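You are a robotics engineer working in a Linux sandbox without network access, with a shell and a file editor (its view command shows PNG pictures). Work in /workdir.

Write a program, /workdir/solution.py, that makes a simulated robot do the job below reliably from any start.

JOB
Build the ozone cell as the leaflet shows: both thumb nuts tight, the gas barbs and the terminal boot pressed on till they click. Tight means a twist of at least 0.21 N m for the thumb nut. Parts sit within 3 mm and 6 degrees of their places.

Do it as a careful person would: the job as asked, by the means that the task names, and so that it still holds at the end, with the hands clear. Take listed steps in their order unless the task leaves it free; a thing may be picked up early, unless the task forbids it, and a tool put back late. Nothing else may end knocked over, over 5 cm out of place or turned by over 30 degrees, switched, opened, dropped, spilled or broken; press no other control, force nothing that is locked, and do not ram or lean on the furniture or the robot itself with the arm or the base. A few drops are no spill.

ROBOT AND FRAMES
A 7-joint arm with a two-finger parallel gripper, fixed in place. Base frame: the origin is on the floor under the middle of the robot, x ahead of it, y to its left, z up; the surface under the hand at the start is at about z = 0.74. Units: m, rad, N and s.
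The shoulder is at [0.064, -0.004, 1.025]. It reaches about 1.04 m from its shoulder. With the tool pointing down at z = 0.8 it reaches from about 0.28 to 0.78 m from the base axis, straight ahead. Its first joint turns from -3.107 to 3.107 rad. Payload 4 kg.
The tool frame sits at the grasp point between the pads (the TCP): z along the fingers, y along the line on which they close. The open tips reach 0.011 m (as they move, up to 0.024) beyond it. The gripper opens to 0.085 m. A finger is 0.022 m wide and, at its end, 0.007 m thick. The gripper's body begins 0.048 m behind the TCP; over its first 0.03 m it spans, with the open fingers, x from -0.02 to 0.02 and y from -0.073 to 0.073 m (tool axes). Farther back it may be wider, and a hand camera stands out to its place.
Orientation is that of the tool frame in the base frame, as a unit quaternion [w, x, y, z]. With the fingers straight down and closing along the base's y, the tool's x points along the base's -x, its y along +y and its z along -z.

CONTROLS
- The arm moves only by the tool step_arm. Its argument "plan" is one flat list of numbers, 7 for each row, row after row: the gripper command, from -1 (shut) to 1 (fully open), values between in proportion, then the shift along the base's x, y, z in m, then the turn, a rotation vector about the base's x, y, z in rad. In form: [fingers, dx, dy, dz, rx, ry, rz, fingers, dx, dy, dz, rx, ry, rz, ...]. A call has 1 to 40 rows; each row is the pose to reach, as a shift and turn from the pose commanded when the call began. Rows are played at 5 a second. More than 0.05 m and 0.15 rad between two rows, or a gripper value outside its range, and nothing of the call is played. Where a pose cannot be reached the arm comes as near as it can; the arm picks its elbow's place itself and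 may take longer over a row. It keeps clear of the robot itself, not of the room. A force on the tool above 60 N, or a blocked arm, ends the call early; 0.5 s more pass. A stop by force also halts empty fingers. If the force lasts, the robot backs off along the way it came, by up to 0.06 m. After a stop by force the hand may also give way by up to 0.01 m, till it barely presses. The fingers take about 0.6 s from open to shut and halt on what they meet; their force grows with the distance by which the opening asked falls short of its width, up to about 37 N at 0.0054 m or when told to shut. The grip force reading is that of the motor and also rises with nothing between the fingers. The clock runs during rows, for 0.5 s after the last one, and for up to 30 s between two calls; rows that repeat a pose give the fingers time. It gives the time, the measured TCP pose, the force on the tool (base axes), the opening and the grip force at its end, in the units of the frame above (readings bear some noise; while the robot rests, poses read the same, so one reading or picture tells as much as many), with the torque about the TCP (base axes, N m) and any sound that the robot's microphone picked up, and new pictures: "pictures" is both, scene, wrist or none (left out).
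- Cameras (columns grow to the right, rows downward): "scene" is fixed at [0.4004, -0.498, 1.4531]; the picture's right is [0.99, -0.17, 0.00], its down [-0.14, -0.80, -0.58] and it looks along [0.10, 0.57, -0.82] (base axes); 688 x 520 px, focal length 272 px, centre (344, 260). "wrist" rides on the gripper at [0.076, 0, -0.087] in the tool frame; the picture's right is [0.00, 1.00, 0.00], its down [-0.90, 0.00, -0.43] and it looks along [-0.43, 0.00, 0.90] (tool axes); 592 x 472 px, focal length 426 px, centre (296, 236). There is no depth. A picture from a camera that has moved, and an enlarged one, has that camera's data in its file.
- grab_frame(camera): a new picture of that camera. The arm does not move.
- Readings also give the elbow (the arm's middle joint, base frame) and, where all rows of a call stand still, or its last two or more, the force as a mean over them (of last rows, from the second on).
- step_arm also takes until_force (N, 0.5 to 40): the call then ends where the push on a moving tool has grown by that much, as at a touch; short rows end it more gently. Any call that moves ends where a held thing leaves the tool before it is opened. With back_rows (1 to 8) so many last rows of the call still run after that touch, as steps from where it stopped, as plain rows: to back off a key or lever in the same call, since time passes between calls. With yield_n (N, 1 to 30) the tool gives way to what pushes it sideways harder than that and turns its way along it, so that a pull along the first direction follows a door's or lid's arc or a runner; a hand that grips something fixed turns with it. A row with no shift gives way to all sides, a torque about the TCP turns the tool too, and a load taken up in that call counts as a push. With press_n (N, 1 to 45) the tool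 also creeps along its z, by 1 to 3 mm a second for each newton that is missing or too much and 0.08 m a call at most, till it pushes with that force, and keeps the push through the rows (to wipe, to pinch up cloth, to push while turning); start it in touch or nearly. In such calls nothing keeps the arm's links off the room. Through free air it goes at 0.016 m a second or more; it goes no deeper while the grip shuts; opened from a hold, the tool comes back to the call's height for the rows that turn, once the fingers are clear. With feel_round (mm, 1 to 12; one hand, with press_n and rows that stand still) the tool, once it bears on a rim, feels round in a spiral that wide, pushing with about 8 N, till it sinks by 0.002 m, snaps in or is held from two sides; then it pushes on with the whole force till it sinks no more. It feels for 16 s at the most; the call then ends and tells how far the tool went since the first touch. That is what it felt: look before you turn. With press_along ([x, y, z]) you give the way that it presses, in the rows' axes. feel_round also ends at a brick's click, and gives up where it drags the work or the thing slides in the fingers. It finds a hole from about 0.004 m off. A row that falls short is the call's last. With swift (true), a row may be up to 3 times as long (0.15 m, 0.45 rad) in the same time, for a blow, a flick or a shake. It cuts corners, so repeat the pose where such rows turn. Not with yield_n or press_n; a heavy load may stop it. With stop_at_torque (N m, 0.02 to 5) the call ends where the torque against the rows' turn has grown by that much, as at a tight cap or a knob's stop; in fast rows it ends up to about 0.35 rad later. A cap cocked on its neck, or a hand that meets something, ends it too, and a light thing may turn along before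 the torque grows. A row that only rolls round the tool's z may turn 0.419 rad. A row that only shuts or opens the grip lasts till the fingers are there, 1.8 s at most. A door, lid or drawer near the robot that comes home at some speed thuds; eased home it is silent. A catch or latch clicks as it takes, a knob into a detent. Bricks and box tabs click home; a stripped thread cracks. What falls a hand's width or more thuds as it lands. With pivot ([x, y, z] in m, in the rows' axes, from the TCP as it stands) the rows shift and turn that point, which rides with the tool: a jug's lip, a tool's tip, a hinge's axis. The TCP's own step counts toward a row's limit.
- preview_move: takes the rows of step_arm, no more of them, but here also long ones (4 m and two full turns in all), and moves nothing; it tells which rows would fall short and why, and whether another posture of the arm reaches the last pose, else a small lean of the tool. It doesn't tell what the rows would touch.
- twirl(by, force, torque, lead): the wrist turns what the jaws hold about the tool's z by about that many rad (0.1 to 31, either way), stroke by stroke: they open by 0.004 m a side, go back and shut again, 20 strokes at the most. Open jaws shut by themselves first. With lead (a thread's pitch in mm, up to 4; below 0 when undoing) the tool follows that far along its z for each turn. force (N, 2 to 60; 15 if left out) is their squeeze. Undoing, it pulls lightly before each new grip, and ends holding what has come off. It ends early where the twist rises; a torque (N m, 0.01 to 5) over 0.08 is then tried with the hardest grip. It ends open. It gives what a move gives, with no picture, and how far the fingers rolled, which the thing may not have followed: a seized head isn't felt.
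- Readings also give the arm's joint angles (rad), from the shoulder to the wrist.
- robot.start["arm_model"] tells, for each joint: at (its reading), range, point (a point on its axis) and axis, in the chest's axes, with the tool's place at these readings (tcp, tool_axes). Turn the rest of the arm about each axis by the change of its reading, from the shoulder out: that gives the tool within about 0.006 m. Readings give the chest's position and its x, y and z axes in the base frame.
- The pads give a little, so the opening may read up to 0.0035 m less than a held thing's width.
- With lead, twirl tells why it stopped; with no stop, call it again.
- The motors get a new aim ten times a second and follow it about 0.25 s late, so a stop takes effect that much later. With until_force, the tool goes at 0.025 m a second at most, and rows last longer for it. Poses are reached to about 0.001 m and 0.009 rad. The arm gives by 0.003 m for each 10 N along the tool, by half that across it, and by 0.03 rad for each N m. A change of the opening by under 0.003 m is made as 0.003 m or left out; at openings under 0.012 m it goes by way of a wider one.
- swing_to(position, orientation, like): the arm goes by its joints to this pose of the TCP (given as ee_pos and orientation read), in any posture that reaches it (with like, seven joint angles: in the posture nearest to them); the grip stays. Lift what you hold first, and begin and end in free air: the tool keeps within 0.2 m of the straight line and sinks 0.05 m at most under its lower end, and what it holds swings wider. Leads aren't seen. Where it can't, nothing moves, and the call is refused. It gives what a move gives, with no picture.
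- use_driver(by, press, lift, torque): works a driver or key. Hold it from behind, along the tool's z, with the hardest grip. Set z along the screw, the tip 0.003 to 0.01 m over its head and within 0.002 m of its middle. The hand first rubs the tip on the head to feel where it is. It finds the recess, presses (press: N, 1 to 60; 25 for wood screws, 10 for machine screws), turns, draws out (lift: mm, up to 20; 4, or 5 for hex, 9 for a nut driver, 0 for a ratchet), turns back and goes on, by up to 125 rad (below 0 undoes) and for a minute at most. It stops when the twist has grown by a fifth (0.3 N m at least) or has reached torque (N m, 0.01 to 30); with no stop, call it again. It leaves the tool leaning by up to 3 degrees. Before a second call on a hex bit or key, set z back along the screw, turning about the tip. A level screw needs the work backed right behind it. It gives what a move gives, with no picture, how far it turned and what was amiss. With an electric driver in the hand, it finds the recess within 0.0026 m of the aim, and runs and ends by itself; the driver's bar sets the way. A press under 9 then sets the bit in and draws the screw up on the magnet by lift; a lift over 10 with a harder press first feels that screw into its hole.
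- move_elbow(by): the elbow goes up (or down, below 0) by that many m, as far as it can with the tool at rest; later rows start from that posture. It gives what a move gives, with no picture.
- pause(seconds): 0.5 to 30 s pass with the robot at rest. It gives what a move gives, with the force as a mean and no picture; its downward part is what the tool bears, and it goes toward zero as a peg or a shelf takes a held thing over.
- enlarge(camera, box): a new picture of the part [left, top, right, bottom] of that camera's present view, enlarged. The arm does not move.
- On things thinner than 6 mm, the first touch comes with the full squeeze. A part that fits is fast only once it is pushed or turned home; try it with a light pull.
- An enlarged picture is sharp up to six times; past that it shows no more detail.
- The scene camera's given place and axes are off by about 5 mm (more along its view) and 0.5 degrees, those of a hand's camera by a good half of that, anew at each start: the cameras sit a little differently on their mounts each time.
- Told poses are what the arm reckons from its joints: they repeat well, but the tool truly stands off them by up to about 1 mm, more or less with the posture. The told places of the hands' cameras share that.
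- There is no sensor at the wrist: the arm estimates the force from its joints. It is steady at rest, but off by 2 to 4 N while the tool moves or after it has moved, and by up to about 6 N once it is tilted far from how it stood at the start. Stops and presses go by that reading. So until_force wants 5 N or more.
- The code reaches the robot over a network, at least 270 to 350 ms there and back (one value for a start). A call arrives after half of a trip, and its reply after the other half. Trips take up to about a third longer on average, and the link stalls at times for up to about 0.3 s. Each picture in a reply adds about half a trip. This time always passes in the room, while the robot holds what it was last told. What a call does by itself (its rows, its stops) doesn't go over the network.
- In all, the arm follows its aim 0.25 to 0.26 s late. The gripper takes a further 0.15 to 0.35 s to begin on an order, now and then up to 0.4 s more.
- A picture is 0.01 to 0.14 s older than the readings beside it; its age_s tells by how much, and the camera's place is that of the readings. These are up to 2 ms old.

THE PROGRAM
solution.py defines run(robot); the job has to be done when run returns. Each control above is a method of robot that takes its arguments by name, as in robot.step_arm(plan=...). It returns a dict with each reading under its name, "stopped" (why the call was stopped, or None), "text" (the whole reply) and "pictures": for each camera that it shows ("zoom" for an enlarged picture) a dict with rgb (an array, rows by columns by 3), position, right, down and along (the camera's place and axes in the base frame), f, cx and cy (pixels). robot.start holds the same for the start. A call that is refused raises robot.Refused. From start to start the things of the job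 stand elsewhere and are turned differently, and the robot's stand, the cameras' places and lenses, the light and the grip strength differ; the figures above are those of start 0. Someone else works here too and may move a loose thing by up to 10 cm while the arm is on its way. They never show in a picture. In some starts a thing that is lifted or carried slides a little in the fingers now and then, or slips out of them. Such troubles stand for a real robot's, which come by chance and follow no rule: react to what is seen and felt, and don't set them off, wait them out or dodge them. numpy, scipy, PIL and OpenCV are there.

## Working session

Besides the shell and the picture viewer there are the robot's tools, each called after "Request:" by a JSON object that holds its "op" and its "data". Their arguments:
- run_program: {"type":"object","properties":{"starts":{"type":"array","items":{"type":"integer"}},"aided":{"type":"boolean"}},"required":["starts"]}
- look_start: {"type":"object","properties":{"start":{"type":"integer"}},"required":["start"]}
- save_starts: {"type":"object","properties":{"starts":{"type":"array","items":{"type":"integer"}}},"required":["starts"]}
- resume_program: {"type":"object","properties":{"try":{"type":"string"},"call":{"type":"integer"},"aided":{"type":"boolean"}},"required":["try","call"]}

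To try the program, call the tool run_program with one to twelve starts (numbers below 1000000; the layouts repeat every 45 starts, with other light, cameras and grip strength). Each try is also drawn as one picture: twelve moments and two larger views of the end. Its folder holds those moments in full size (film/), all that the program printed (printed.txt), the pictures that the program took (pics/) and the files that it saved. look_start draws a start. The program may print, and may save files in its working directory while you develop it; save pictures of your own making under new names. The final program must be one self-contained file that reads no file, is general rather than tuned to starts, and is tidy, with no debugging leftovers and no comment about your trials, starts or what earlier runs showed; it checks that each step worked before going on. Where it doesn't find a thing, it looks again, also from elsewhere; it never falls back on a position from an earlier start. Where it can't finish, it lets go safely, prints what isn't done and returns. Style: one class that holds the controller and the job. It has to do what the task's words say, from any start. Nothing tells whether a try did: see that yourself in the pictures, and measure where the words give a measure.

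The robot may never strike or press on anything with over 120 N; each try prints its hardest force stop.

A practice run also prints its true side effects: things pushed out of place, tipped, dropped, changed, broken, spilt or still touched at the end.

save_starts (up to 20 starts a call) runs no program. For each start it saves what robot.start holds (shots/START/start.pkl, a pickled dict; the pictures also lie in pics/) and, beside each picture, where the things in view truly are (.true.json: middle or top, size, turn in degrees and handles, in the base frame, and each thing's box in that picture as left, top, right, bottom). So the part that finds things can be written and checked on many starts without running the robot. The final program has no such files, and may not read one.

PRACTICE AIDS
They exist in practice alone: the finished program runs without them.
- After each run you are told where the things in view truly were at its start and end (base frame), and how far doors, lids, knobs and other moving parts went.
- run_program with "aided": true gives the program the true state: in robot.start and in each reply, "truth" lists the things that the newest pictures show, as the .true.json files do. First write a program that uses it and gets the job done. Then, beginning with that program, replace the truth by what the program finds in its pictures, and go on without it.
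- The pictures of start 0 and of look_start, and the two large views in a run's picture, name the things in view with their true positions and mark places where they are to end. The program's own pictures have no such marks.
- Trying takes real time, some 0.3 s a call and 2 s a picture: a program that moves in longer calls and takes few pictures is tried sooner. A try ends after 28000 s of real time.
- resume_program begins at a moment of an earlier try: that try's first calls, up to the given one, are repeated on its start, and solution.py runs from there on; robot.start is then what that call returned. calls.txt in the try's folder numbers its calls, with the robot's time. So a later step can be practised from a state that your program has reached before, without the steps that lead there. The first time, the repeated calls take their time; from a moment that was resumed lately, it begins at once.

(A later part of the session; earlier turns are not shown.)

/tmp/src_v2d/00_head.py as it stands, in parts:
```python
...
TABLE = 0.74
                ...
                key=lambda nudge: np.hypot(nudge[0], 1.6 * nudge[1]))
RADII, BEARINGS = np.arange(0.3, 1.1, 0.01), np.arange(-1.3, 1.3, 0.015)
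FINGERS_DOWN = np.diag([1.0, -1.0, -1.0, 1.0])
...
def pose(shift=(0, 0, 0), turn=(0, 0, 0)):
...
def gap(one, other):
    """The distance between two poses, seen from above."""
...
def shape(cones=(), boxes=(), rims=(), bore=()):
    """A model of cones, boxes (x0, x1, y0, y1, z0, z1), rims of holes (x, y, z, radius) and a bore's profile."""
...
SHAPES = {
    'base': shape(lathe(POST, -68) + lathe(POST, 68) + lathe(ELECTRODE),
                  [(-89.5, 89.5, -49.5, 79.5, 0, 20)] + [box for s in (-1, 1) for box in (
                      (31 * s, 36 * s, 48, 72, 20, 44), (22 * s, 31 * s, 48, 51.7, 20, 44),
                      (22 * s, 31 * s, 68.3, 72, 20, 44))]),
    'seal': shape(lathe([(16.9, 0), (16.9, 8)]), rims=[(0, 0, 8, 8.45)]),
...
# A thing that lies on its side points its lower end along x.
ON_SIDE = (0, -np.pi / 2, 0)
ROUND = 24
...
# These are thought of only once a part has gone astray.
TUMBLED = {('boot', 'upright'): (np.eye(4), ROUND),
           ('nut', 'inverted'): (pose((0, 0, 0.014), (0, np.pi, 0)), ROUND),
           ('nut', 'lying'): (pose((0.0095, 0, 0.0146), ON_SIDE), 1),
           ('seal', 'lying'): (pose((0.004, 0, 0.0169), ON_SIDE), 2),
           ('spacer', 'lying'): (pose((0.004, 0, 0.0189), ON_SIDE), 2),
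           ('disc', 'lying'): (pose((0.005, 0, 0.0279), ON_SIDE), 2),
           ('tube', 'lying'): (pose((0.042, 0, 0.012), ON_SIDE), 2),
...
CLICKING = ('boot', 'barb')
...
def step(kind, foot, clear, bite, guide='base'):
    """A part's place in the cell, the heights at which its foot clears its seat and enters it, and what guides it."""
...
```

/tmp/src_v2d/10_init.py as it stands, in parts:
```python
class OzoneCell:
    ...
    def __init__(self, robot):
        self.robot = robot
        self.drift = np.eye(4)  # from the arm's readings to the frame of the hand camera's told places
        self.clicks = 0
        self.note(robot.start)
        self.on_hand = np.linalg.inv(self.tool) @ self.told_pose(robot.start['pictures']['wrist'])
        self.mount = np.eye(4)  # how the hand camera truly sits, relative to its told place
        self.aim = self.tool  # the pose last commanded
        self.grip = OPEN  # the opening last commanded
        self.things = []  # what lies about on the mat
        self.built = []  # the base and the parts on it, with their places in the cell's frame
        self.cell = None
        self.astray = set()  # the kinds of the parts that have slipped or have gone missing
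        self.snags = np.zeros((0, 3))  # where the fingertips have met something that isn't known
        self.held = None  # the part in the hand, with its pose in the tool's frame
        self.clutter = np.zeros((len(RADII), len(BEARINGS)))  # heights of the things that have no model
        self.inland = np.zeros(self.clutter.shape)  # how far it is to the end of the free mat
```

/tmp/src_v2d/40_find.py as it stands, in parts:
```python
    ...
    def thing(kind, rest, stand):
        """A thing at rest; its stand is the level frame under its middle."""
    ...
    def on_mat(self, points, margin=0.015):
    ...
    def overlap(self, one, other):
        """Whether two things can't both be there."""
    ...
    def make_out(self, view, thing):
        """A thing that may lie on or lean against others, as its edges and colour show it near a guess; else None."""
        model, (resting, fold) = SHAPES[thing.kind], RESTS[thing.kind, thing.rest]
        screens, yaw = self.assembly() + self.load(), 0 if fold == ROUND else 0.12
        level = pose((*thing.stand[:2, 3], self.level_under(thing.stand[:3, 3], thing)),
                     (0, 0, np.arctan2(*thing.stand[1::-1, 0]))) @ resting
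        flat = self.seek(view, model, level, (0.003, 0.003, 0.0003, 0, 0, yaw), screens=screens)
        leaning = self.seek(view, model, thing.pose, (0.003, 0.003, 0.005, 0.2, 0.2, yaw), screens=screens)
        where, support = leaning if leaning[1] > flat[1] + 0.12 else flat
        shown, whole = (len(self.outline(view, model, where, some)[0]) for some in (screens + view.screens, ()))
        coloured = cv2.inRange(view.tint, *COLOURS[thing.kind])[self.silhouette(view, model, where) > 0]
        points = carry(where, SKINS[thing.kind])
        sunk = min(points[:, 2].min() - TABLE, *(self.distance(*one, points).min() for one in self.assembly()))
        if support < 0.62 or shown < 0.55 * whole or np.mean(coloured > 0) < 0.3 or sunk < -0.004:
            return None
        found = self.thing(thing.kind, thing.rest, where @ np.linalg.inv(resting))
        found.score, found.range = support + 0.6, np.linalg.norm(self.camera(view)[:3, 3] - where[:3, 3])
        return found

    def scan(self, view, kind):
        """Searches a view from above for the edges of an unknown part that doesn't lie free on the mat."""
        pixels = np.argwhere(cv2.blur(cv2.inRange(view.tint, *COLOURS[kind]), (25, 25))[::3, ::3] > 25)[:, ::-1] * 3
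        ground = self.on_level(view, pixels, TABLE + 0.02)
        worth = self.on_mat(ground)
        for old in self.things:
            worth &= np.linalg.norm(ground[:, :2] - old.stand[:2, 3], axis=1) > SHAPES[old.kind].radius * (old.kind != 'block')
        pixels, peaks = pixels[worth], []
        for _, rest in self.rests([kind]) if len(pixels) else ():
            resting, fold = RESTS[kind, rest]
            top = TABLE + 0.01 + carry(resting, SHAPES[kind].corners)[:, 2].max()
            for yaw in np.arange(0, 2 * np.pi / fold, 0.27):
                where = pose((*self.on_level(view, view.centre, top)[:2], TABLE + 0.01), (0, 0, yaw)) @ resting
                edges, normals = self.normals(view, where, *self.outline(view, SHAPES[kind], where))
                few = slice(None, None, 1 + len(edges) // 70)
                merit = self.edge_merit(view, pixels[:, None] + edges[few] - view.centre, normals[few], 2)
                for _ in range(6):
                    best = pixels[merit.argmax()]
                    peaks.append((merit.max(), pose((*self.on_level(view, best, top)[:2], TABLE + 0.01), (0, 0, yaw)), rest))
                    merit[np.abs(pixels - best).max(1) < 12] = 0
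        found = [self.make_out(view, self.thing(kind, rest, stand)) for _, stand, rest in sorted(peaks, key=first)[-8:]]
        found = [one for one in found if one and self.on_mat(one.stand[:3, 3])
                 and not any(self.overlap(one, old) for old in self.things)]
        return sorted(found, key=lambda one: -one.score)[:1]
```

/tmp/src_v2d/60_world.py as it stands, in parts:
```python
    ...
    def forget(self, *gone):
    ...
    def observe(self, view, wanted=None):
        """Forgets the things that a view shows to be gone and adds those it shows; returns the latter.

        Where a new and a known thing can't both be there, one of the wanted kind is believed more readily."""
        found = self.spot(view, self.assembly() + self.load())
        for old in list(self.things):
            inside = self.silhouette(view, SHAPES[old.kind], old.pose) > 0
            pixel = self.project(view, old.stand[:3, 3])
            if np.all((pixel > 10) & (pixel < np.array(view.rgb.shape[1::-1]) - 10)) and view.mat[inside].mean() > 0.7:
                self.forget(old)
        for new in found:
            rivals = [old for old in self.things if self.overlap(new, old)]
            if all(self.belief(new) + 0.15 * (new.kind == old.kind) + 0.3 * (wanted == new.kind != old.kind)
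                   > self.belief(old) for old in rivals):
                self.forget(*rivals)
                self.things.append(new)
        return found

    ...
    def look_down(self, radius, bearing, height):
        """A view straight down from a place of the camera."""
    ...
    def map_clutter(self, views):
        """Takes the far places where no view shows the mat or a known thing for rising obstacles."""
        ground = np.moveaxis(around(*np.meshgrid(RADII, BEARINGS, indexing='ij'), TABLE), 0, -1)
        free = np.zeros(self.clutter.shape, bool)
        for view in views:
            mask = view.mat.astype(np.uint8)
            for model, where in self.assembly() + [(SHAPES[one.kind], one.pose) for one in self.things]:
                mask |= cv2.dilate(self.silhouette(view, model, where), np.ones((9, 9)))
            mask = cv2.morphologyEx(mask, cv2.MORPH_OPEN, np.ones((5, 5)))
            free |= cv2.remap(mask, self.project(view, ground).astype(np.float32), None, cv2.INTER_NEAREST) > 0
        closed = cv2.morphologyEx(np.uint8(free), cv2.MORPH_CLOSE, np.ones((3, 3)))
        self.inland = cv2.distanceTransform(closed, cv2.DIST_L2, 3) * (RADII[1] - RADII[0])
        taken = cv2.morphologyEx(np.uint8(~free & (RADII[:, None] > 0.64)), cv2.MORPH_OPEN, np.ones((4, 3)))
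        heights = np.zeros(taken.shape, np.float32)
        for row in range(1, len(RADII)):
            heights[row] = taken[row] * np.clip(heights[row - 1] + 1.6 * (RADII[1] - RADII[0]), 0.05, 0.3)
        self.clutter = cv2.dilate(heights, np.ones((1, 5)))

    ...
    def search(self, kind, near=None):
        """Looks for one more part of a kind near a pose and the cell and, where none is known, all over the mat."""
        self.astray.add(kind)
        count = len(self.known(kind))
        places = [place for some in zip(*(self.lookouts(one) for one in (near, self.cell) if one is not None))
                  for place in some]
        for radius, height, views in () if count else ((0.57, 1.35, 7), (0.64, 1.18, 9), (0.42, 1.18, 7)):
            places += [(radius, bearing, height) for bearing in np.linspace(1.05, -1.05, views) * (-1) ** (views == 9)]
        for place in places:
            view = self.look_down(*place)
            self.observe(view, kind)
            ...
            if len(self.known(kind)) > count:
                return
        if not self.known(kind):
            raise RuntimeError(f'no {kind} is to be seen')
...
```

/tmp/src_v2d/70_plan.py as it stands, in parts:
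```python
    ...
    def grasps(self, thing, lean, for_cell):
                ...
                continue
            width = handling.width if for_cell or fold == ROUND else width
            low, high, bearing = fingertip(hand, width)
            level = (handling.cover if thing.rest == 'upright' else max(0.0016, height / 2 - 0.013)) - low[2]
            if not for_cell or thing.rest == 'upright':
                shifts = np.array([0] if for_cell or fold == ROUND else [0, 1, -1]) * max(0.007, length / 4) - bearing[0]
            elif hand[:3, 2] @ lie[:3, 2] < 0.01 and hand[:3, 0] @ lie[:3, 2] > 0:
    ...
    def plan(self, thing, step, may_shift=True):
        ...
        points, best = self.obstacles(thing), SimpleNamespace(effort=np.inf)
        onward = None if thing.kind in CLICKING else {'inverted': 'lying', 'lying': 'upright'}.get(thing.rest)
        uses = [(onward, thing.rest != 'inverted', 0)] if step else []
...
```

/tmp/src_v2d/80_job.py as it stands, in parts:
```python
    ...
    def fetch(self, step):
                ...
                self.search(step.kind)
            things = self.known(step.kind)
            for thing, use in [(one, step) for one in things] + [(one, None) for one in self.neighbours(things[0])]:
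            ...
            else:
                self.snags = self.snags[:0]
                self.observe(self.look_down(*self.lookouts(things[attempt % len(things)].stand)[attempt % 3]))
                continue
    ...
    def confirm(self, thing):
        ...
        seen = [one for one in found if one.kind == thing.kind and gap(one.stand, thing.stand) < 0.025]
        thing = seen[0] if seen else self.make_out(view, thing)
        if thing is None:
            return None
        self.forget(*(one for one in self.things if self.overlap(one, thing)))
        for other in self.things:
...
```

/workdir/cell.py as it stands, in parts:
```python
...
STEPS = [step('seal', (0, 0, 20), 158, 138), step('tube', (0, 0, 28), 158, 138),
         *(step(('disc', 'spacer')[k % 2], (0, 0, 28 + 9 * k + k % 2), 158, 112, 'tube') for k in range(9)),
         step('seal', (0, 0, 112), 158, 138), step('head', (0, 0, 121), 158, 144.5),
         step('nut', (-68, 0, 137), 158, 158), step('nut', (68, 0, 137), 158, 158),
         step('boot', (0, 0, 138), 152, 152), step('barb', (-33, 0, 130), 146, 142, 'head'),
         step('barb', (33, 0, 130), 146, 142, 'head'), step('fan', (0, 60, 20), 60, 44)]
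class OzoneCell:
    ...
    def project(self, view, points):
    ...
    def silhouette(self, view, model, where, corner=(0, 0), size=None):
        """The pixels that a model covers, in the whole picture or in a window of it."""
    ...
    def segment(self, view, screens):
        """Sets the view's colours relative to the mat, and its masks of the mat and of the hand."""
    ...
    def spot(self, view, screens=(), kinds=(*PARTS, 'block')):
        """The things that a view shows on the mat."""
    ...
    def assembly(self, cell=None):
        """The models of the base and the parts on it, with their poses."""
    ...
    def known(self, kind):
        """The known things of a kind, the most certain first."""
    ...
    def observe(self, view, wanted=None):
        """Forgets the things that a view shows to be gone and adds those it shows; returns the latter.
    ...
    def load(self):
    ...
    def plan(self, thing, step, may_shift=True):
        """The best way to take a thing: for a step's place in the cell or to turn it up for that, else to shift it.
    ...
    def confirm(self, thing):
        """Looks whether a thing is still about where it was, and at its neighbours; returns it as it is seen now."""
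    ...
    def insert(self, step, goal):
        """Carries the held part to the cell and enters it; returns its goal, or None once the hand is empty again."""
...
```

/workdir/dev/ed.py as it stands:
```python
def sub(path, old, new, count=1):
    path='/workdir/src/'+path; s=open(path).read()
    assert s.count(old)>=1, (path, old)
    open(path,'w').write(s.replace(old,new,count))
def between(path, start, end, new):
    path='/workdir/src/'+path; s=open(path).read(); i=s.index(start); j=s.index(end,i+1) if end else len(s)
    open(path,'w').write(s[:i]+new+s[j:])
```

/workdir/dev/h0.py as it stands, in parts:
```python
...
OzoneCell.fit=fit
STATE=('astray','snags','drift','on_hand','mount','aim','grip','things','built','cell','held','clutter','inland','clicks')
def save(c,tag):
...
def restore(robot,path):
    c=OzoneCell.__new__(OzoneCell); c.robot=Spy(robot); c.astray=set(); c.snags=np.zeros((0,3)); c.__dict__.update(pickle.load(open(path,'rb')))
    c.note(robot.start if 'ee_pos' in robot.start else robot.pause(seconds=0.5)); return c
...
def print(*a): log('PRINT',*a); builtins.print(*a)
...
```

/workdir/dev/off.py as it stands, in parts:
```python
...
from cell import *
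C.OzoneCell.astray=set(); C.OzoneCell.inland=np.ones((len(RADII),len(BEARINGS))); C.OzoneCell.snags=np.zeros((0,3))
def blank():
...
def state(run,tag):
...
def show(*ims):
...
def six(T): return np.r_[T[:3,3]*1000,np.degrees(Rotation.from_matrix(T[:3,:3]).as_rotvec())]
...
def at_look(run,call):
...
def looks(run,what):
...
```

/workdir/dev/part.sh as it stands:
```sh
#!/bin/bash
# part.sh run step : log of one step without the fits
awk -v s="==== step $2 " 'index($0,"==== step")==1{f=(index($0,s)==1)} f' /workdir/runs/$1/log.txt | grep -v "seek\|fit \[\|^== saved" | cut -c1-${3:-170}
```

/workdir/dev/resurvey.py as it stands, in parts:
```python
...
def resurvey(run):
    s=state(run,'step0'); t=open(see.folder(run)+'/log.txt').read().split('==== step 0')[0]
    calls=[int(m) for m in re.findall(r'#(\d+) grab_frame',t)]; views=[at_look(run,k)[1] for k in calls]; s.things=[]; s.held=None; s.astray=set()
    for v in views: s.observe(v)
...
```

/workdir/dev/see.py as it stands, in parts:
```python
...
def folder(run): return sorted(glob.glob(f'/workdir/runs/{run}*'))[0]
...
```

```bash
cd /workdir; cat > /tmp/v6.py <<'EOF'
import sys; sys.path.insert(0,'/workdir/dev')
from off import *
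run,k=sys.argv[1:3]; s=state(run,'step'+k)
for call in map(int,sys.argv[3:]):
    c,v=at_look(run,call); c.inland,c.clutter=s.inland,s.clutter; c.look=lambda: v
    t=c.known(STEPS[int(k)].kind)[0]; t=c.confirm(t); print(t.kind,t.rest,six(t.stand),c.plan(t,STEPS[int(k)]).effort)
EOF
python3 /tmp/v6.py 028_start14 18 578 584;  f(){ grep -v '^      ' runs/$1/log.txt | sed -n "/==== step $2 /,/==== step $(( $2 + 1 )) /p" | grep -v 'swing_to.*[0-9] *$\|^observe  -> ()\|^scan.*-> ()' | cut -c1-${3:-190}; }; f 028_start52 10 170 | grep -v grab_fr | head -50;  f 028_start46 17 170 | grep -v grab_fr | head -30
```

```text
==== step 10 disc
== saved step10 at call 289
plan (disc/l[590. 250.]s1.34 disc) -> plan(2.15 rest=upright lean=30) 0.3s
   #290 step_arm 1r  t 578.1 [582.7 113.7 943.7] F [ 1.  0. -2.] w 0.0644 0.0   
   #291 step_arm 2r  t 579.4 [582.7 113.7 943.7] F [ 1.  0. -2.] w 0.0644 0.0   
   #293 step_arm 2r  t 586.8 [584.6 266.6 877.3] F [ 2. -1. -2.] w 0.0644 0.1   
confirm (disc/l[590. 250.]s1.34) -> None 0.6s
   #295 step_arm 1r  t 589.4 [584.7 266.6 877.7] F [ 2. -1. -2.] w 0.0851 0.1   
observe  -> (seal/u[763. 336.]s1.83 disc/l[591. 250.]s1.68) 0.2s
search (disc T[590.2 250.4 739.9]) -> None 0.2s
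plan (disc/l[591. 250.]s1.68 disc) -> plan(2.04 rest=upright lean=30) 0.3s
   #298 step_arm 1r  t 595.7 [ 560.   237.6 1088.2] F [-1.  1. -2.] w 0.0644 0.1   
observe  -> (barb/l[454. -68.]s1.27) 0.3s
confirm (disc/l[591. 250.]s1.68) -> None 0.8s
   #301 step_arm 1r  t 602.3 [585.1 266.4 877.1] F [ 1. -0. -2.] w 0.0851 0.1   
observe  -> (seal/u[762. 336.]s1.86 disc/l[590. 250.]s1.67) 0.2s
search (disc T[590.5 250.5 739.9]) -> None 0.3s
plan (disc/l[590. 250.]s1.67 disc) -> plan(2.04 rest=upright lean=30) 0.3s
   #304 step_arm 1r  t 608.6 [ 560.3  237.6 1087.7] F [-1. -0. -2.] w 0.0644 0.0   
confirm (disc/l[590. 250.]s1.67) -> None 0.7s
   #307 step_arm 1r  t 615.2 [584.9 266.2 877.6] F [ 2.  0. -3.] w 0.0851 0.1   
observe  -> (seal/u[762. 336.]s1.85 disc/l[590. 250.]s1.67) 0.2s
search (disc T[590.2 250.3 739.9]) -> None 0.3s
plan (disc/l[590. 250.]s1.67 disc) -> plan(2.04 rest=upright lean=30) 0.3s
   #310 step_arm 1r  t 621.5 [ 560.1  236.8 1088.1] F [-2.  0. -1.] w 0.0644 0.0   
confirm (disc/l[590. 250.]s1.67) -> None 0.7s
   #313 step_arm 1r  t 628.0 [584.2 266.6 877.7] F [ 0. -2. -3.] w 0.0851 0.1   
observe  -> (seal/u[762. 336.]s1.86 disc/l[590. 250.]s1.67) 0.2s
search (disc T[589.9 250.2 739.9]) -> None 0.2s
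plan (disc/l[590. 250.]s1.67 disc) -> plan(2.04 rest=upright lean=30) 0.3s
   #316 step_arm 1r  t 634.3 [ 559.4  237.4 1088. ] F [-0. -1. -2.] w 0.0644 0.0   
confirm (disc/l[590. 250.]s1.67) -> None 0.7s
   #319 step_arm 1r  t 640.8 [584.8 266.1 877.6] F [ 0. -1. -4.] w 0.0851 0.0   
observe  -> (seal/u[762. 336.]s1.84 disc/l[590. 250.]s1.68) 0.2s
search (disc T[590.3 250.3 739.9]) -> None 0.2s
plan (disc/l[590. 250.]s1.68 disc) -> plan(2.04 rest=upright lean=30) 0.3s
   #322 step_arm 1r  t 647.1 [ 560.1  238.  1088.2] F [-2. -1. -1.] w 0.0644 0.0   
confirm (disc/l[590. 250.]s1.68) -> None 0.7s
   #325 step_arm 1r  t 653.6 [584.9 265.6 878. ] F [ 0. -0. -3.] w 0.0851 0.0   
observe  -> (seal/u[762. 336.]s1.86 disc/l[590. 250.]s1.68) 0.2s
search (disc T[590.  250.1 740. ]) -> None 0.2s
plan (disc/l[590. 250.]s1.68 disc) -> plan(2.04 rest=upright lean=30) 0.3s
   #328 step_arm 1r  t 659.9 [ 559.5  238.1 1087.5] F [-1.  1. -2.] w 0.0644 0.1   
confirm (disc/l[590. 250.]s1.68) -> None 0.7s
   #331 step_arm 1r  t 666.5 [585.  266.  877.6] F [-1. -1. -2.] w 0.0851 0.0   
observe  -> (seal/u[762. 336.]s1.85 disc/l[590. 250.]s1.68) 0.2s
search (disc T[590.3 250.2 739.9]) -> None 0.2s
plan (disc/l[590. 250.]s1.68 disc) -> plan(2.04 rest=upright lean=30) 0.3s
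   #334 step_arm 1r  t 672.7 [ 559.9  237.2 1087.9] F [-1. -1. -2.] w 0.0644 0.1   
confirm (disc/l[590. 250.]s1.68) -> None 0.7s
==== step 17 barb
== saved step17 at call 643
   #644 step_arm 1r  t 1611.9 [568.8 -43.2 945.2] F [2. 1. 4.] w 0.0852 0.0   
observe  -> (block/u[ 585. -330.]s1.63) 0.3s
observe  -> (block/u[ 586. -329.]s1.53 fan/u[ 407. -467.]s1.47) 0.8s
observe  -> (fan/u[ 406. -469.]s1.64 block/u[ 588. -330.]s1.45) 0.4s
observe  -> (fan/u[ 406. -469.]s1.69 block/u[ 593. -330.]s1.47) 0.3s
observe  -> (fan/u[ 407. -468.]s1.68) 0.2s
observe  -> (fan/u[ 407. -468.]s1.62) 0.3s
observe  -> (block/u[ 592. -330.]s1.61) 0.5s
observe  -> (block/u[ 589. -329.]s1.44) 0.6s
scan (view barb) -> (barb/l[221. 135.]s1.30) 1.6s
search (barb) -> None 51.4s
plan (barb/l[221. 135.]s1.30 barb) -> plan(8.72 rest=lying lean=50) 0.5s
   #689 step_arm 1r  t 1735.5 [ 424.5  133.9 1068.5] F [ 3.  2. -0.] w 0.0485 0.2   
confirm (barb/l[221. 135.]s1.30) -> None 0.7s
   #692 step_arm 1r  t 1742.9 [203.9 141.5 882.7] F [5. 2. 2.] w 0.0852 0.1   
scan (view barb) -> (barb/l[488. -31.]s1.23) 2.4s
search (barb T[221.  134.9 762.2]) -> None 2.5s
plan (barb/l[488. -31.]s1.23 barb) -> plan(2.67 rest=None lean=26) 0.1s
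   #695 step_arm 1r  t 1752.0 [ 326.6  225.2 1088.4] F [1. 3. 0.] w 0.0163 0.2   
confirm (barb/l[488. -31.]s1.23) -> None 0.5s
   #698 step_arm 1r  t 1758.5 [476.4 -14.  893.2] F [2. 3. 2.] w 0.0852 0.0   
   #705 step_arm 2r  t 1772.1 [ 426.1    3.5 1088.3] F [ 2.  2. -0.] w 0.0852 0.1   
observe  -> (block/u[ 587. -330.]s1.43) 0.2s
observe  -> (block/u[ 585. -330.]s1.62) 0.4s
scan (view barb) -> (barb/l[ 595. -121.]s1.23) 1.2s
search (barb T[488.4 -30.8 760. ]) -> None 12.7s
plan (barb/l[ 595. -121.]s1.23 barb) -> plan(inf) 0.9s
observe  -> (block/u[ 592. -330.]s1.63) 0.5sTraceback (most recent call last):
  File "/tmp/v6.py", line 6, in <module>
    t=c.known(STEPS[int(k)].kind)[0]; t=c.confirm(t); print(t.kind,t.rest,six(t.stand),c.plan(t,STEPS[int(k)]).effort)
      ~~~~~~~~~~~~~~~~~~~~~~~~~~~^^^
IndexError: list index out of range
```

```bash
cd /workdir; dev/part.sh 028_start46 16 200 | grep -v 'swing_to\|step_arm\|^observe  -> ()\|^scan.*-> ()' | head -40; grep -n 'barb/l' runs/028_start46/log.txt | head -8 | grep -o '^[0-9]*\|barb/l[^s]*s[0-9.]*' | tr '\n' ' '; grep -n 'grab_frame' runs/028_start52/log.txt | sed -n '/#29[0-9]/p'; grep -B3 -A1 '^confirm (fan/l' runs/028_start14/log.txt | grep grab | head -3; grep -n -A30 '#577 grab' runs/028_start14/log.txt | cut -c1-120 | head -30
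```

```text
==== step 16 barb
plan (barb/l[ 333. -365.]s1.49 barb) -> plan(1.59 rest=None lean=10) 0.1s
   #588 grab_frame
observe  -> (barb/l[ 333. -365.]s1.55) 0.7s
confirm (barb/l[ 333. -365.]s1.49) -> barb/l[ 333. -365.]s1.55 0.7s
plan (barb/l[ 333. -365.]s1.55 barb) -> plan(1.33 rest=None lean=10) 0.1s
take (barb/l[ 333. -365.]s1.55 T[ 349.5 -374.   767.3] 0.009) -> True 0.0s
DROP barb f 0.91 at T[516.  -55.5 936.9] cell T[529.7 -91.  740.6]
   #599 grab_frame
   #601 grab_frame
observe  -> (block/u[ 592. -330.]s1.45) 0.3s
   #603 grab_frame
   #605 grab_frame
   #607 grab_frame
observe  -> (block/u[ 585. -330.]s1.59 barb/l[ 625. -417.]s1.28) 0.5s
   #609 grab_frame
observe  -> (block/u[ 585. -329.]s1.60 barb/l[ 625. -417.]s1.34) 0.4s
search (barb T[549.1 -73.2 958.8]) -> None 6.5s
recover () -> None 6.5s
plan (barb/l[ 625. -417.]s1.34 barb) -> plan(6.70 rest=lying lean=0) 0.3s
   #612 grab_frame
observe  -> (barb/l[ 625. -417.]s1.52 block/u[ 591. -330.]s1.45) 0.8s
confirm (barb/l[ 625. -417.]s1.34) -> barb/l[ 625. -417.]s1.52 0.8s
plan (barb/l[ 625. -417.]s1.52 barb) -> plan(7.16 rest=lying lean=0) 0.2s
take (barb/l[ 625. -417.]s1.52 T[ 631.7 -417.8  764.2] 0.04) -> True 0.0s
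plan (barb/l[ 456. -271.]s0.00 barb) -> plan(1.37 rest=None lean=10) 0.1s
park (lying barb) -> None 0.2s
plan (barb/l[ 456. -271.]s0.00 barb) -> plan(1.53 rest=None lean=10) 0.1s
   #624 grab_frame
observe  -> (barb/l[ 456. -271.]s1.51) 0.9s
confirm (barb/l[ 456. -271.]s0.00) -> barb/l[ 456. -271.]s1.51 1.0s
plan (barb/l[ 456. -271.]s1.51 barb) -> plan(1.30 rest=None lean=10) 0.1s
take (barb/l[ 456. -271.]s1.51 T[ 472.2 -281.4  767.1] 0.009) -> True 0.0s
   #633 grab_frame
see_held (view) -> True 0.2s
see_base (view [1]) -> True 0.1s
enter (barb T[562.3 -94.9 870.6] ([0. 0.] [-0.  0.] [0. 0.] [-0.  0.] [-0. -0.] [0. 0.] [ 0. -0.])) -> T[562.3 -94.9 870.6] 0.0s
insert (barb T[562.6 -94.7 870.5]) -> T[562.3 -94.9 870.6] 0.5s
push (T[564.6 -75.9 909.6] 50) -> None 0.0s
   #643 grab_frame
31 barb/l[ 625. -417.]s1.34 32 barb/l[ 626. -417.]s1.47 barb/l[ 333. -365.]s1.36 33 barb/l[ 334. -366.]s1.46 barb/l[ 625. -418.]s1.32 44 barb/l[ 330. -368.]s1.26 79 barb/l[ 334. -363.]s1.50 160 barb/l[ 333. -365.]s1.44 597 barb/l[ 333. -365.]s1.45 871 barb/l[ 334. -363.]s1.55 673:   #294 grab_frame
680:   #297 grab_frame
```

```bash
cd /workdir; cat > /tmp/v7.py <<'EOF'
import sys; sys.path.insert(0,'/workdir/dev')
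from off import *
run=sys.argv[1]; P=np.array(eval(sys.argv[2]))/1000; lo,hi=map(int,sys.argv[3:5]); ims=[]
S=pickle.load(open(see.folder(run)+'/looks.pkl','rb')); R=int(sys.argv[5]) if len(sys.argv)>5 else 60
for call in S:
    if not lo<=call<=hi or len(ims)>=5: continue
    c,v=at_look(run,call); p=c.project(v,P).astype(int)
    if not (0<p[0]<592 and 0<p[1]<472): continue
    c.segment(v,c.assembly()); x,y=p.clip(R,(592-R,472-R)); m=v.rgb.copy(); m[v.mat]=0; m[v.hidden]=(60,0,90); print(call,p)
    ims.append(np.vstack([cv2.resize(a[y-R:y+R,x-R:x+R],(300,300),interpolation=cv2.INTER_CUBIC) for a in (v.rgb,m)]))
show(*ims)
EOF
python3 /tmp/v7.py 028_start46 497,-649,748 644 690; cp /tmp/a.png /tmp/b.png;  python3 /tmp/v7.py 028_start52 590,250,768 294 304 200
```

```text
662 [449 104]
664 [257  85]
666 [243  95]
668 [445 107]
294 [294 125]
297 [296 237]
300 [293 126]
303 [294 238]
```

View /tmp/b.png

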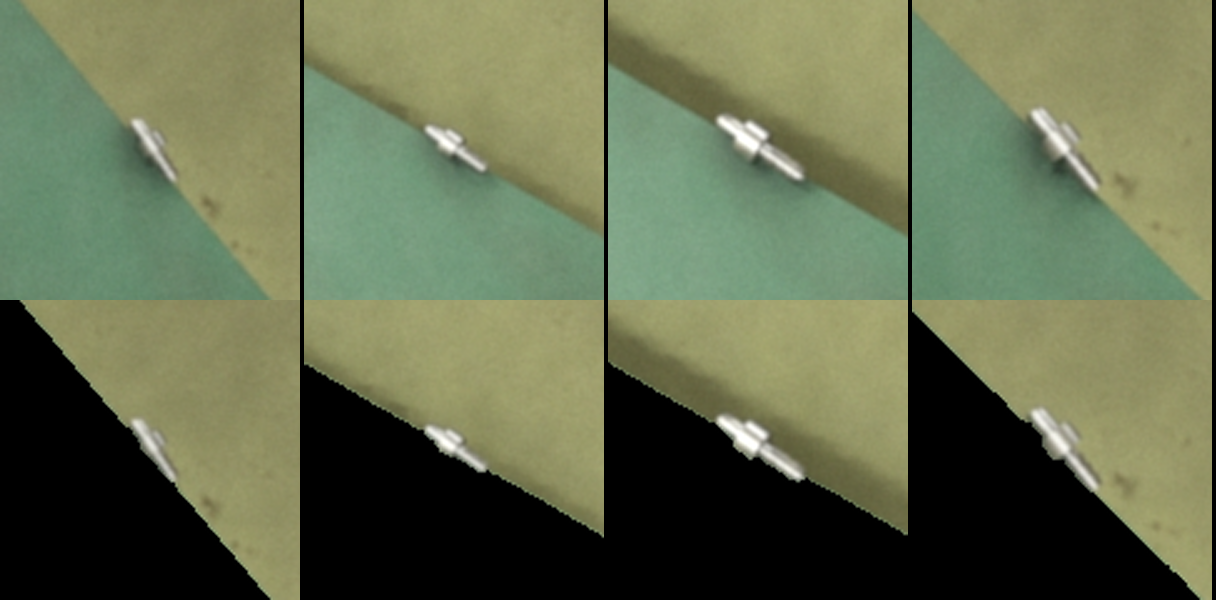

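View /tmp/a.png

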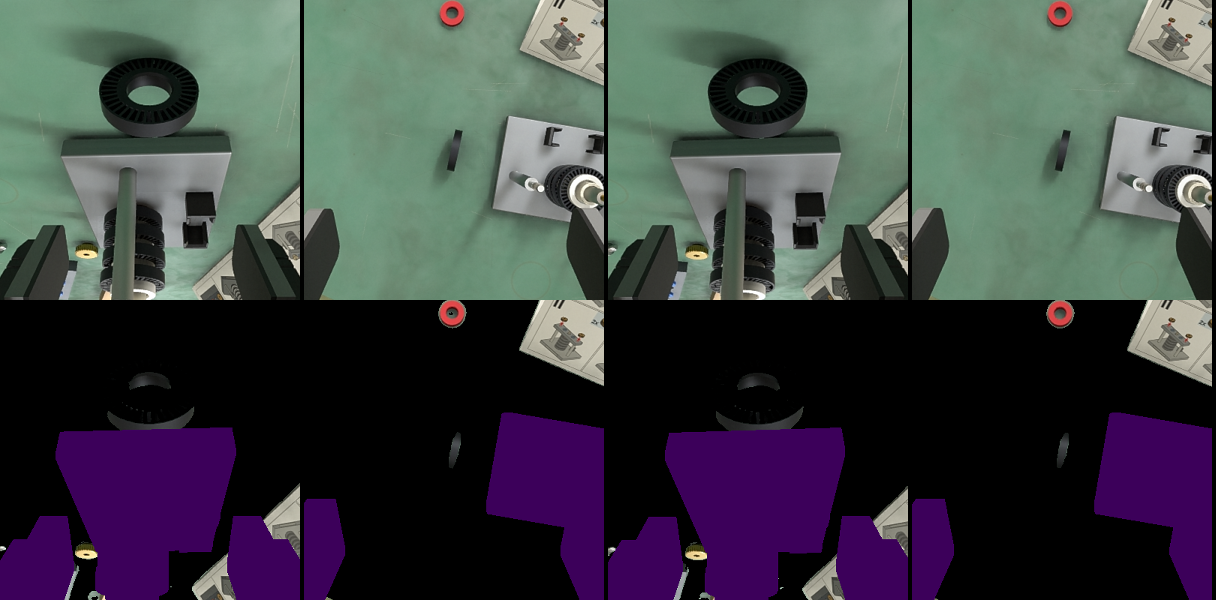

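```bash
cd /workdir; cat > /tmp/v6.py <<'EOF'
import sys; sys.path.insert(0,'/workdir/dev')
from off import *
run,k=sys.argv[1:3]; s=state(run,'step'+k); S=pickle.load(open(see.folder(run)+'/looks.pkl','rb')); L=sorted(S)
for call in map(int,sys.argv[3:]):
    call=min(n for n in L if n>=call)
    c,v=at_look(run,call); c.inland,c.clutter=s.inland,s.clutter; c.look=lambda: v
    p=at_look(run,L[L.index(call)-1]); p[0].inland=s.inland; p[0].observe(p[1]); t=p[0].known(STEPS[int(k)].kind)[0]
    sk=c.seek
    def seek(*a,**k):
        r=sk(*a,**k); print('  seek',six(r[0]),round(r[1],2)); return r
    c.seek=seek
    t=c.confirm(t); print(call,t and (t.kind,t.rest,six(t.stand),c.plan(t,STEPS[int(k)]).effort))
EOF
python3 /tmp/v6.py 028_start14 18 578 | tail -3;  python3 /tmp/v6.py 028_start52 10 300
```

```text
  seek [ 402.29 -158.77  739.83    0.     -0.    133.36] 0.38
  seek [ 409.36 -151.64  739.92   -0.     -0.    117.15] 0.34
578 ('fan', 'lying', array([ 396.82, -141.73,  739.07,   -0.  ,   -0.  ,   43.23]), inf)
  seek [588.26 254.4  767.79  78.9  -62.52  78.9 ] 0.88
  seek [588.31 254.21 767.6   79.7  -61.17  77.48] 0.88
300 None
```

```bash
cd /workdir; grep -n -B8 -A3 'force on the tool\|60 N\|above' runs/028_start14/log.txt | grep -v '      ' | cut -c1-220 | head -40; dev/part.sh 028_start13 17 200 | grep -v 'swing_to\|step_arm\|^observe  -> ()\|^scan.*-> ()\|^plan' | grep -v grab_frame | head -40
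```

```text
86-   #40 step_arm 1r  t 93.2 [493.  101.8 942.2] F [-1. -0. -1.] w 0.0281 0.0   
87-   #41 swing_to   t 97.0 [533.4 274.7 976.6] F [ 1.  1. -1.] w 0.0281 0.1   
88-   #42 swing_to   t 100.3 [485.5 113.7 950.9] F [ 2.  3. -0.] w 0.0281 0.1   
89-   #43 step_arm 1r  t 101.7 [515.1 109.5 950.7] F [1. 1. 0.] w 0.0281 0.0   
90-   #44 step_arm 2r {'until_force': 8} t 104.4 [515.  109.6 903.6] F [0. 1. 0.] w 0.0281 0.1   
91-   #45 step_arm 1r  t 105.9 [514.9 109.7 903.3] F [ 1.  1. -1.] w 0.02 0.0   
92-   #46 step_arm 3r {'until_force': 30.0} t 111.4 [515.3 110.4 799.9] F [-1.  0. 14.] w 0.0204 1.0   
93-   #47 step_arm 1r  t 112.4 [515.5 110.3 796.7] F [-3.  0. 14.] w 0.0204 1.1   
94:   #48 step_arm 1r  t 113.8 [515.6 110.3 794.1] F [ 1.  2. -0.] w 0.02 0.9 stopped in row 1: the force on the tool passed its limit at 60 N (the readings are from after the stop); the c  
95-   #49 step_arm 1r  t 114.9 [515.7 110.7 794. ] F [-1.  1.  7.] w 0.02 0.1   
96-   #50 step_arm 1r  t 116.0 [515.5 110.7 793.9] F [-4.  0. 15.] w 0.02 0.8   
97-   #51 step_arm 1r  t 117.1 [515.5 110.7 793.8] F [-8.  1. 24.] w 0.02 0.5   
==== step 17 barb
observe  -> (barb/l[ 422. -310.]s1.50) 0.8s
confirm (barb/l[ 427. -309.]s0.00) -> barb/l[ 422. -310.]s1.50 0.9s
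take (barb/l[ 422. -310.]s1.50 T[ 424.  -328.6  766.7] 0.009) -> True 0.0s
DROP barb f 0.29 at T[ 463.9 -201.9  866.5] cell T[540.2 -69.6 740.9]
observe  -> (fan/u[ 360. -424.]s1.69 block/u[ 592. -320.]s1.61) 0.4s
observe  -> (fan/u[ 360. -424.]s1.79 block/u[ 593. -320.]s1.64) 0.3s
observe  -> (block/u[ 587. -320.]s1.69) 0.4s
observe  -> (block/u[ 587. -320.]s1.58) 0.9s
scan (view barb) -> (barb/l[844. 121.]s1.25) 2.1s
search (barb T[ 466.9 -238.5  889.5]) -> None 20.3s
recover () -> None 20.3s
confirm (barb/l[844. 121.]s1.25) -> None 0.8s
scan (view barb) -> (barb/l[ 844. -340.]s1.27) 2.6s
search (barb T[844.  120.5 740. ]) -> None 10.3s
confirm (barb/l[ 844. -340.]s1.27) -> None 0.7s
observe  -> (block/u[ 590. -320.]s1.44) 0.5s
scan (view barb) -> (barb/l[881. 119.]s1.25) 2.6s
search (barb T[ 843.8 -339.9  757.7]) -> None 5.2s
confirm (barb/l[881. 119.]s1.25) -> None 0.7s
observe  -> (block/u[ 587. -320.]s1.68) 0.3s
observe  -> (block/u[ 593. -319.]s1.69) 0.4s
observe  -> (block/u[ 587. -320.]s1.61) 0.7s
observe  -> (fan/u[ 360. -425.]s1.75 block/u[ 590. -320.]s1.44) 0.5s
observe  -> (fan/u[ 360. -425.]s1.70 block/u[ 592. -321.]s1.54) 0.4s
scan (view barb) -> (barb/l[ 463. -347.]s1.26) 2.6s
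search (barb T[881.2 118.8 740. ]) -> None 24.1s
observe  -> (fan/u[ 359. -425.]s1.83) 0.8s
confirm (barb/l[ 463. -347.]s1.26) -> None 1.1s
observe  -> (fan/u[ 360. -424.]s1.79 block/u[ 592. -320.]s1.60) 0.4s
observe  -> (block/u[ 593. -320.]s1.71 fan/u[ 360. -424.]s1.66) 0.4s
observe  -> (fan/u[ 361. -424.]s1.72 block/u[ 593. -320.]s1.53) 0.3s
scan (view barb) -> (barb/l[ 461. -346.]s1.26) 2.4s
search (barb T[ 463.2 -346.6  750.9]) -> None 7.9s
observe  -> (fan/u[ 359. -425.]s1.82) 0.8s
confirm (barb/l[ 461. -346.]s1.26) -> barb/l[ 459. -348.]s1.35 1.1s
take (barb/l[ 459. -348.]s1.35 T[ 474.8 -325.7  787.8] 0.009) -> False 0.0s
observe  -> (fan/u[ 359. -425.]s1.84 barb/l[ 449. -359.]s1.45) 1.1s
confirm (barb/l[ 459. -348.]s1.35) -> barb/l[ 449. -359.]s1.45 1.2s
take (barb/l[ 449. -359.]s1.45 T[ 463.6 -346.9  767.3] 0.009) -> True 0.1s
```

```bash
cd /workdir; dev/part.sh 028_start13 17 100 | grep grab_frame | head -12 | tr -d '\n'; python3 /tmp/v7.py 028_start13 449,-359,748 590 700 40
```

```text
   #567 grab_frame   #577 grab_frame   #579 grab_frame   #581 grab_frame   #583 grab_frame   #585 grab_frame   #587 grab_frame   #589 grab_frame   #591 grab_frame   #593 grab_frame   #595 grab_frame   #597 grab_frame595 [548 359]
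597 [438 288]
607 [576 277]
619 [458 401]
621 [575 275]
```

View /tmp/a.png

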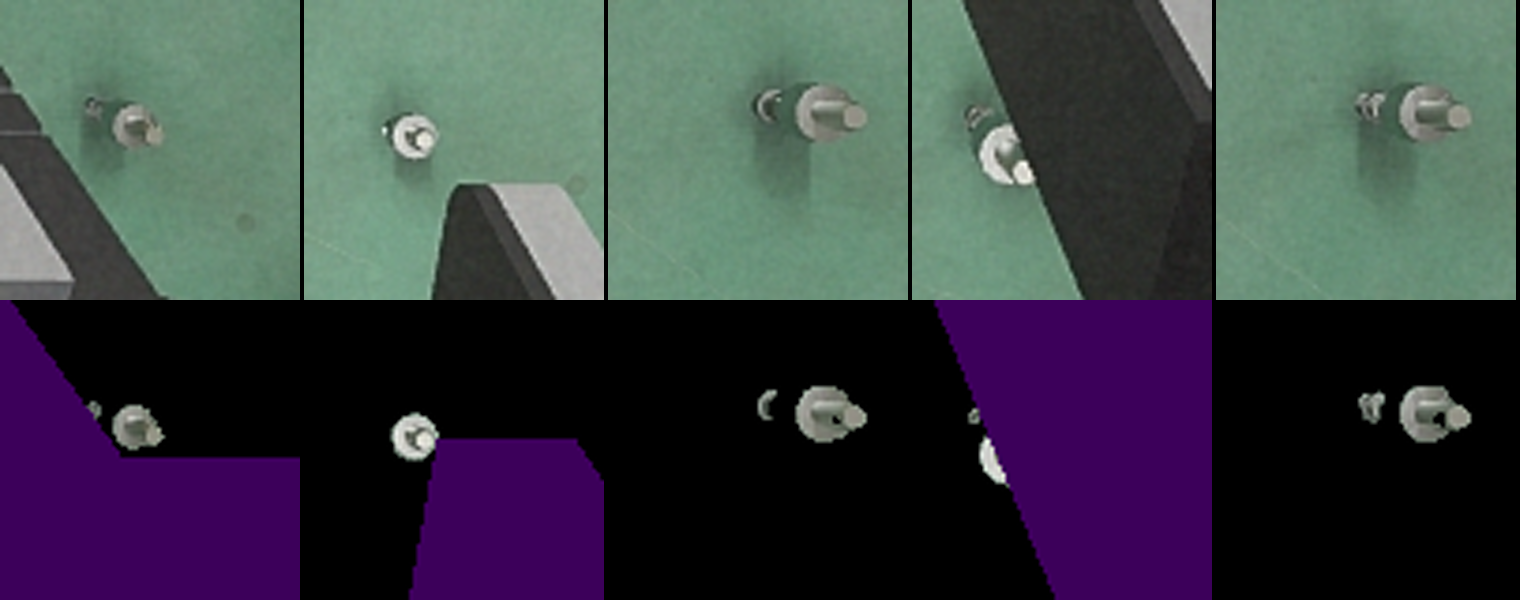

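```bash
cd /workdir; cat > /tmp/e5.py <<'EOF'
import sys; sys.path.insert(0,'/workdir/dev')
from ed import *
sub('00_head.py', """TUMBLED = {('boot', 'upright'): (np.eye(4), ROUND),
           ('nut', 'inverted'): (pose((0, 0, 0.014), (0, np.pi, 0)), ROUND),
""", """TUMBLED = {('boot', 'upright'): (np.eye(4), ROUND),
           ('barb', 'upright'): (np.eye(4), ROUND),
           ('boot', 'inverted'): (pose((0, 0, 0.028), ON_TOP), ROUND),
           ('barb', 'inverted'): (pose((0, 0, 0.040), ON_TOP), ROUND),
           ('nut', 'inverted'): (pose((0, 0, 0.014), ON_TOP), ROUND),
""")
sub('00_head.py', "ON_SIDE = (0, -np.pi / 2, 0)", "ON_SIDE, ON_TOP = (0, -np.pi / 2, 0), (0, np.pi, 0)")
sub('00_head.py', "np.arange(0.3, 1.1, 0.01)", "np.arange(0.2, 1.1, 0.01)")
sub('70_plan.py', "width = handling.width if for_cell or fold == ROUND else width", "width = handling.width if for_cell or fold == ROUND and thing.rest == 'upright' else width")
sub('70_plan.py', "max(0.0016, height / 2 - 0.013)) - low[2]\n", "max(0.0016, height / 2 - 0.013)) - low[2]\n            level += max(0.0, TABLE - stand[2, 3]) if stand[2, 2] > 0.999 else 0\n")
sub('70_plan.py', "onward = None if thing.kind in CLICKING else {'inverted': 'lying', 'lying': 'upright'}.get(thing.rest)",
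    "onward = {'inverted': 'lying', 'lying': None if thing.kind in CLICKING else 'upright'}.get(thing.rest)")
sub('40_find.py', "if support < 0.62 or shown < 0.55 * whole or np.mean(coloured > 0) < 0.3 or sunk < -0.004:",
    "if support < (0.62 if np.mean(coloured > 0) > 0.3 else 0.8) or shown < 0.55 * whole or sunk < -0.004:")
between('40_find.py', "        found = [one for one in found if one and self.on_mat", None, '''        found = [one for one in found if one and self.on_mat(one.stand[:3, 3])
                 and not any(self.overlap(one, old) for old in self.things)]
        for one in found:
            one.score -= 0.1 * sum(gap(one.stand, mirage) < 0.02 for mirage in self.mirages)
        return found
''')
sub('10_init.py', "        self.held = None", "        self.mirages = []  # the places of things that a closer look didn't bear out\n        self.held = None")
sub('80_job.py', """        thing = seen[0] if seen else self.make_out(view, thing)
        if thing is None:
            return None
""", """        place, thing = thing.stand, seen[0] if seen else self.make_out(view, thing)
        if thing is None:
            self.mirages.append(place)
            return None
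""")
sub('80_job.py', "self.snags = self.snags[:0]\n                return True", "self.snags, self.mirages = self.snags[:0], []\n                return True")
sub('80_job.py', "things = self.known(step.kind)", "things = sorted(self.known(step.kind), key=lambda one: gap(one.stand, self.cell) > 0.11)")
between('60_world.py', "        for place in places:", "        if not self.known(kind):", '''        hints = []
        for place in places:
            view = self.look_down(*place)
            self.observe(view, kind)
            if len(self.known(kind)) > count:
                return
            hints = sorted(hints + self.scan(view, kind), key=lambda one: one.score)[-1:]
            if hints and hints[0].score > 1.4:
                break
        self.things += [one for one in hints if one.score > 1.22 or not self.known(kind)]
''')
between('60_world.py', "            inside = self.silhouette(view, SHAPES[old.kind]", "                self.forget(old)", '''            inside = self.silhouette(view, SHAPES[old.kind], old.pose)
            pixel = self.project(view, old.stand[:3, 3])
            filled = np.sum(~view.mat & (cv2.dilate(inside, np.ones((7, 7))) > 0))
            if np.all((pixel > 10) & (pixel < np.array(view.rgb.shape[1::-1]) - 10)) and filled < 0.25 * inside.sum():
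''')
sub('60_world.py', """        self.inland = cv2.distanceTransform(closed, cv2.DIST_L2, 3) * (RADII[1] - RADII[0])""",
"""        self.inland = cv2.distanceTransform(np.pad(closed[1:-1, 1:-1], 1), cv2.DIST_L2, 3) * (RADII[1] - RADII[0])""")
EOF
python3 /tmp/e5.py; ./build.sh; sed -i "s/STATE=('astray'/STATE=('mirages','astray'/; s/c.astray=set(); c.snags/c.mirages=[]; c.astray=set(); c.snags/" dev/h0.py; sed -i 's/C.OzoneCell.astray=set();/C.OzoneCell.astray=set(); C.OzoneCell.mirages=[];/' dev/off.py
python3 - <<'EOF'
s=open('/workdir/dev/resurvey.py').read()
s=s.replace("s.things=[];","s.things=[]; s.clutter=np.zeros((len(RADII),len(BEARINGS))); s.inland=s.clutter*0;")
open('/workdir/dev/resurvey.py','w').write(s)
s=open('/tmp/v3.py').read()
s=s.replace("from off import *","from resurvey import *").replace("s=state(run,'step0')","s=resurvey(run)[0]").replace("s.bare[i]*np.uint8(160),0*np.uint8(s.bare[i])","np.uint8((s.inland[i]>0.015)*100+(s.inland[i]>0.05)*80),0*np.uint8(s.inland[i])").replace("np.arange(1.1,0.2,","np.arange(1.1,0.15,")
open('/tmp/v3.py','w').write(s)
EOF
python3 /tmp/v3.py 028_start14 028_start13 028_start16 028_start52 028_start55 028_start46; python3 /tmp/v2.py 028_start13 17 barb 595 597 607 621 | cut -c1-330
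```

```text
595 [('upright', array([ 463., -345.]), np.float64(1.31))] 0.7s [] i[436. -87.]0 i[602. -78.]0 u[436. -87.]0 u[602. -78.]0 u[562. -82.]0 i[562. -78.]0 u[475. -87.]0 i[475. -87.]0
597 [('inverted', array([ 465., -341.]), np.float64(1.76))] 1.2s [('inverted', array([ 465., -341.,  740.,   -0.,   -0.,   -0.]), 1.38), ('upright', array([ 463., -343.,  740.,   -0.,    0.,    0.]), 1.26)] u[611. -33.]0 i[ 469. -334.]0=1.38 u[ 469. -334.]0=1.26 u[443. -43.]0 u[570. -43.]0 u[486. -42.]0 i[566. -41.]0 i[486. -42.
607 [('upright', array([ 464., -345.]), np.float64(1.28))] 0.7s [] i[451. -72.]0 u[448. -72.]0 i[630. -62.]0 u[630. -62.]0 i[583. -67.]0 u[583. -67.]0 i[492. -69.]0 u[492. -69.]0
621 [('upright', array([ 464., -345.]), np.float64(1.29))] 0.7s [] i[630. -63.]0 u[630. -63.]0 i[450. -72.]0 u[450. -72.]0 u[583. -65.]0 i[583. -65.]0 u[492. -69.]0 i[495. -70.]0
```

View /tmp/a.png

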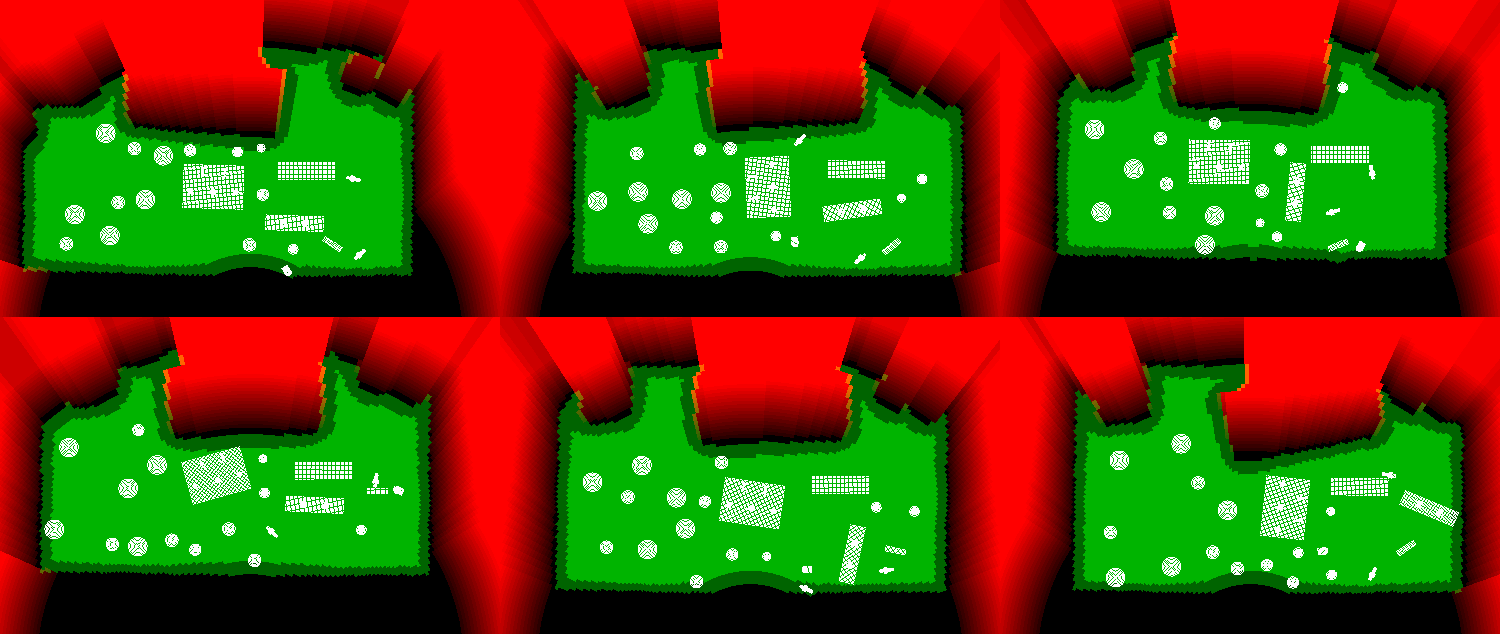

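```bash
cd /workdir; python3 - <<'EOF'
import sys; sys.path.insert(0,'/workdir/dev')
from ed import *
sub('00_head.py', """           ('barb', 'upright'): (np.eye(4), ROUND),
""", "")
EOF
./build.sh; cat > dev/t_mis.py <<'EOF'
"with all tumbled rests allowed: how often is a normally resting part misread, in the looks of nominal runs"
import sys,time; sys.path.insert(0,'/workdir/dev')
from off import *
from collections import Counter
for run in sys.argv[1:]:
    out=[]; n=0
    for kind,call in looks(run,'confirm'):
        c,v=at_look(run,call); c.astray={kind}; c.inland=np.ones((len(RADII),len(BEARINGS))); fits=[]; st=c.settle
        c.settle=lambda v,g: fits.append(st(v,g)) or fits[-1]
        found=c.spot(v,c.assembly()+c.load(),kinds=(kind,)); n+=1
        for f in found:
            riv=max([(g.score,g.rest) for g in fits if gap(g.stand,f.stand)<0.02 and g.rest!=f.rest],default=(0,''))
            if (f.kind,f.rest) in TUMBLED or riv[0]>f.score-0.12: out.append(f'{call}:{f.kind}/{f.rest}{f.score:.2f}r{f.range:.2f} vs {riv[1]}{riv[0]:.2f}')
    print(run,n,' | '.join(out),flush=True)
EOF
export OMP_NUM_THREADS=1; python3 dev/t_mis.py 026_start4 026_start5 026_start6 026_start7 > /tmp/m1.txt & python3 dev/t_mis.py 026_start9 026_start10 026_start12 026_start2; wait; cat /tmp/m1.txt
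```

```text
026_start9 21 
026_start10 21 
026_start12 23 
026_start2 21 297:nut/upright1.45r0.24 vs inverted1.36 | 340:nut/inverted1.60r0.22 vs upright1.55
026_start4 19 
026_start5 19 
026_start6 19 
026_start7 20 
```

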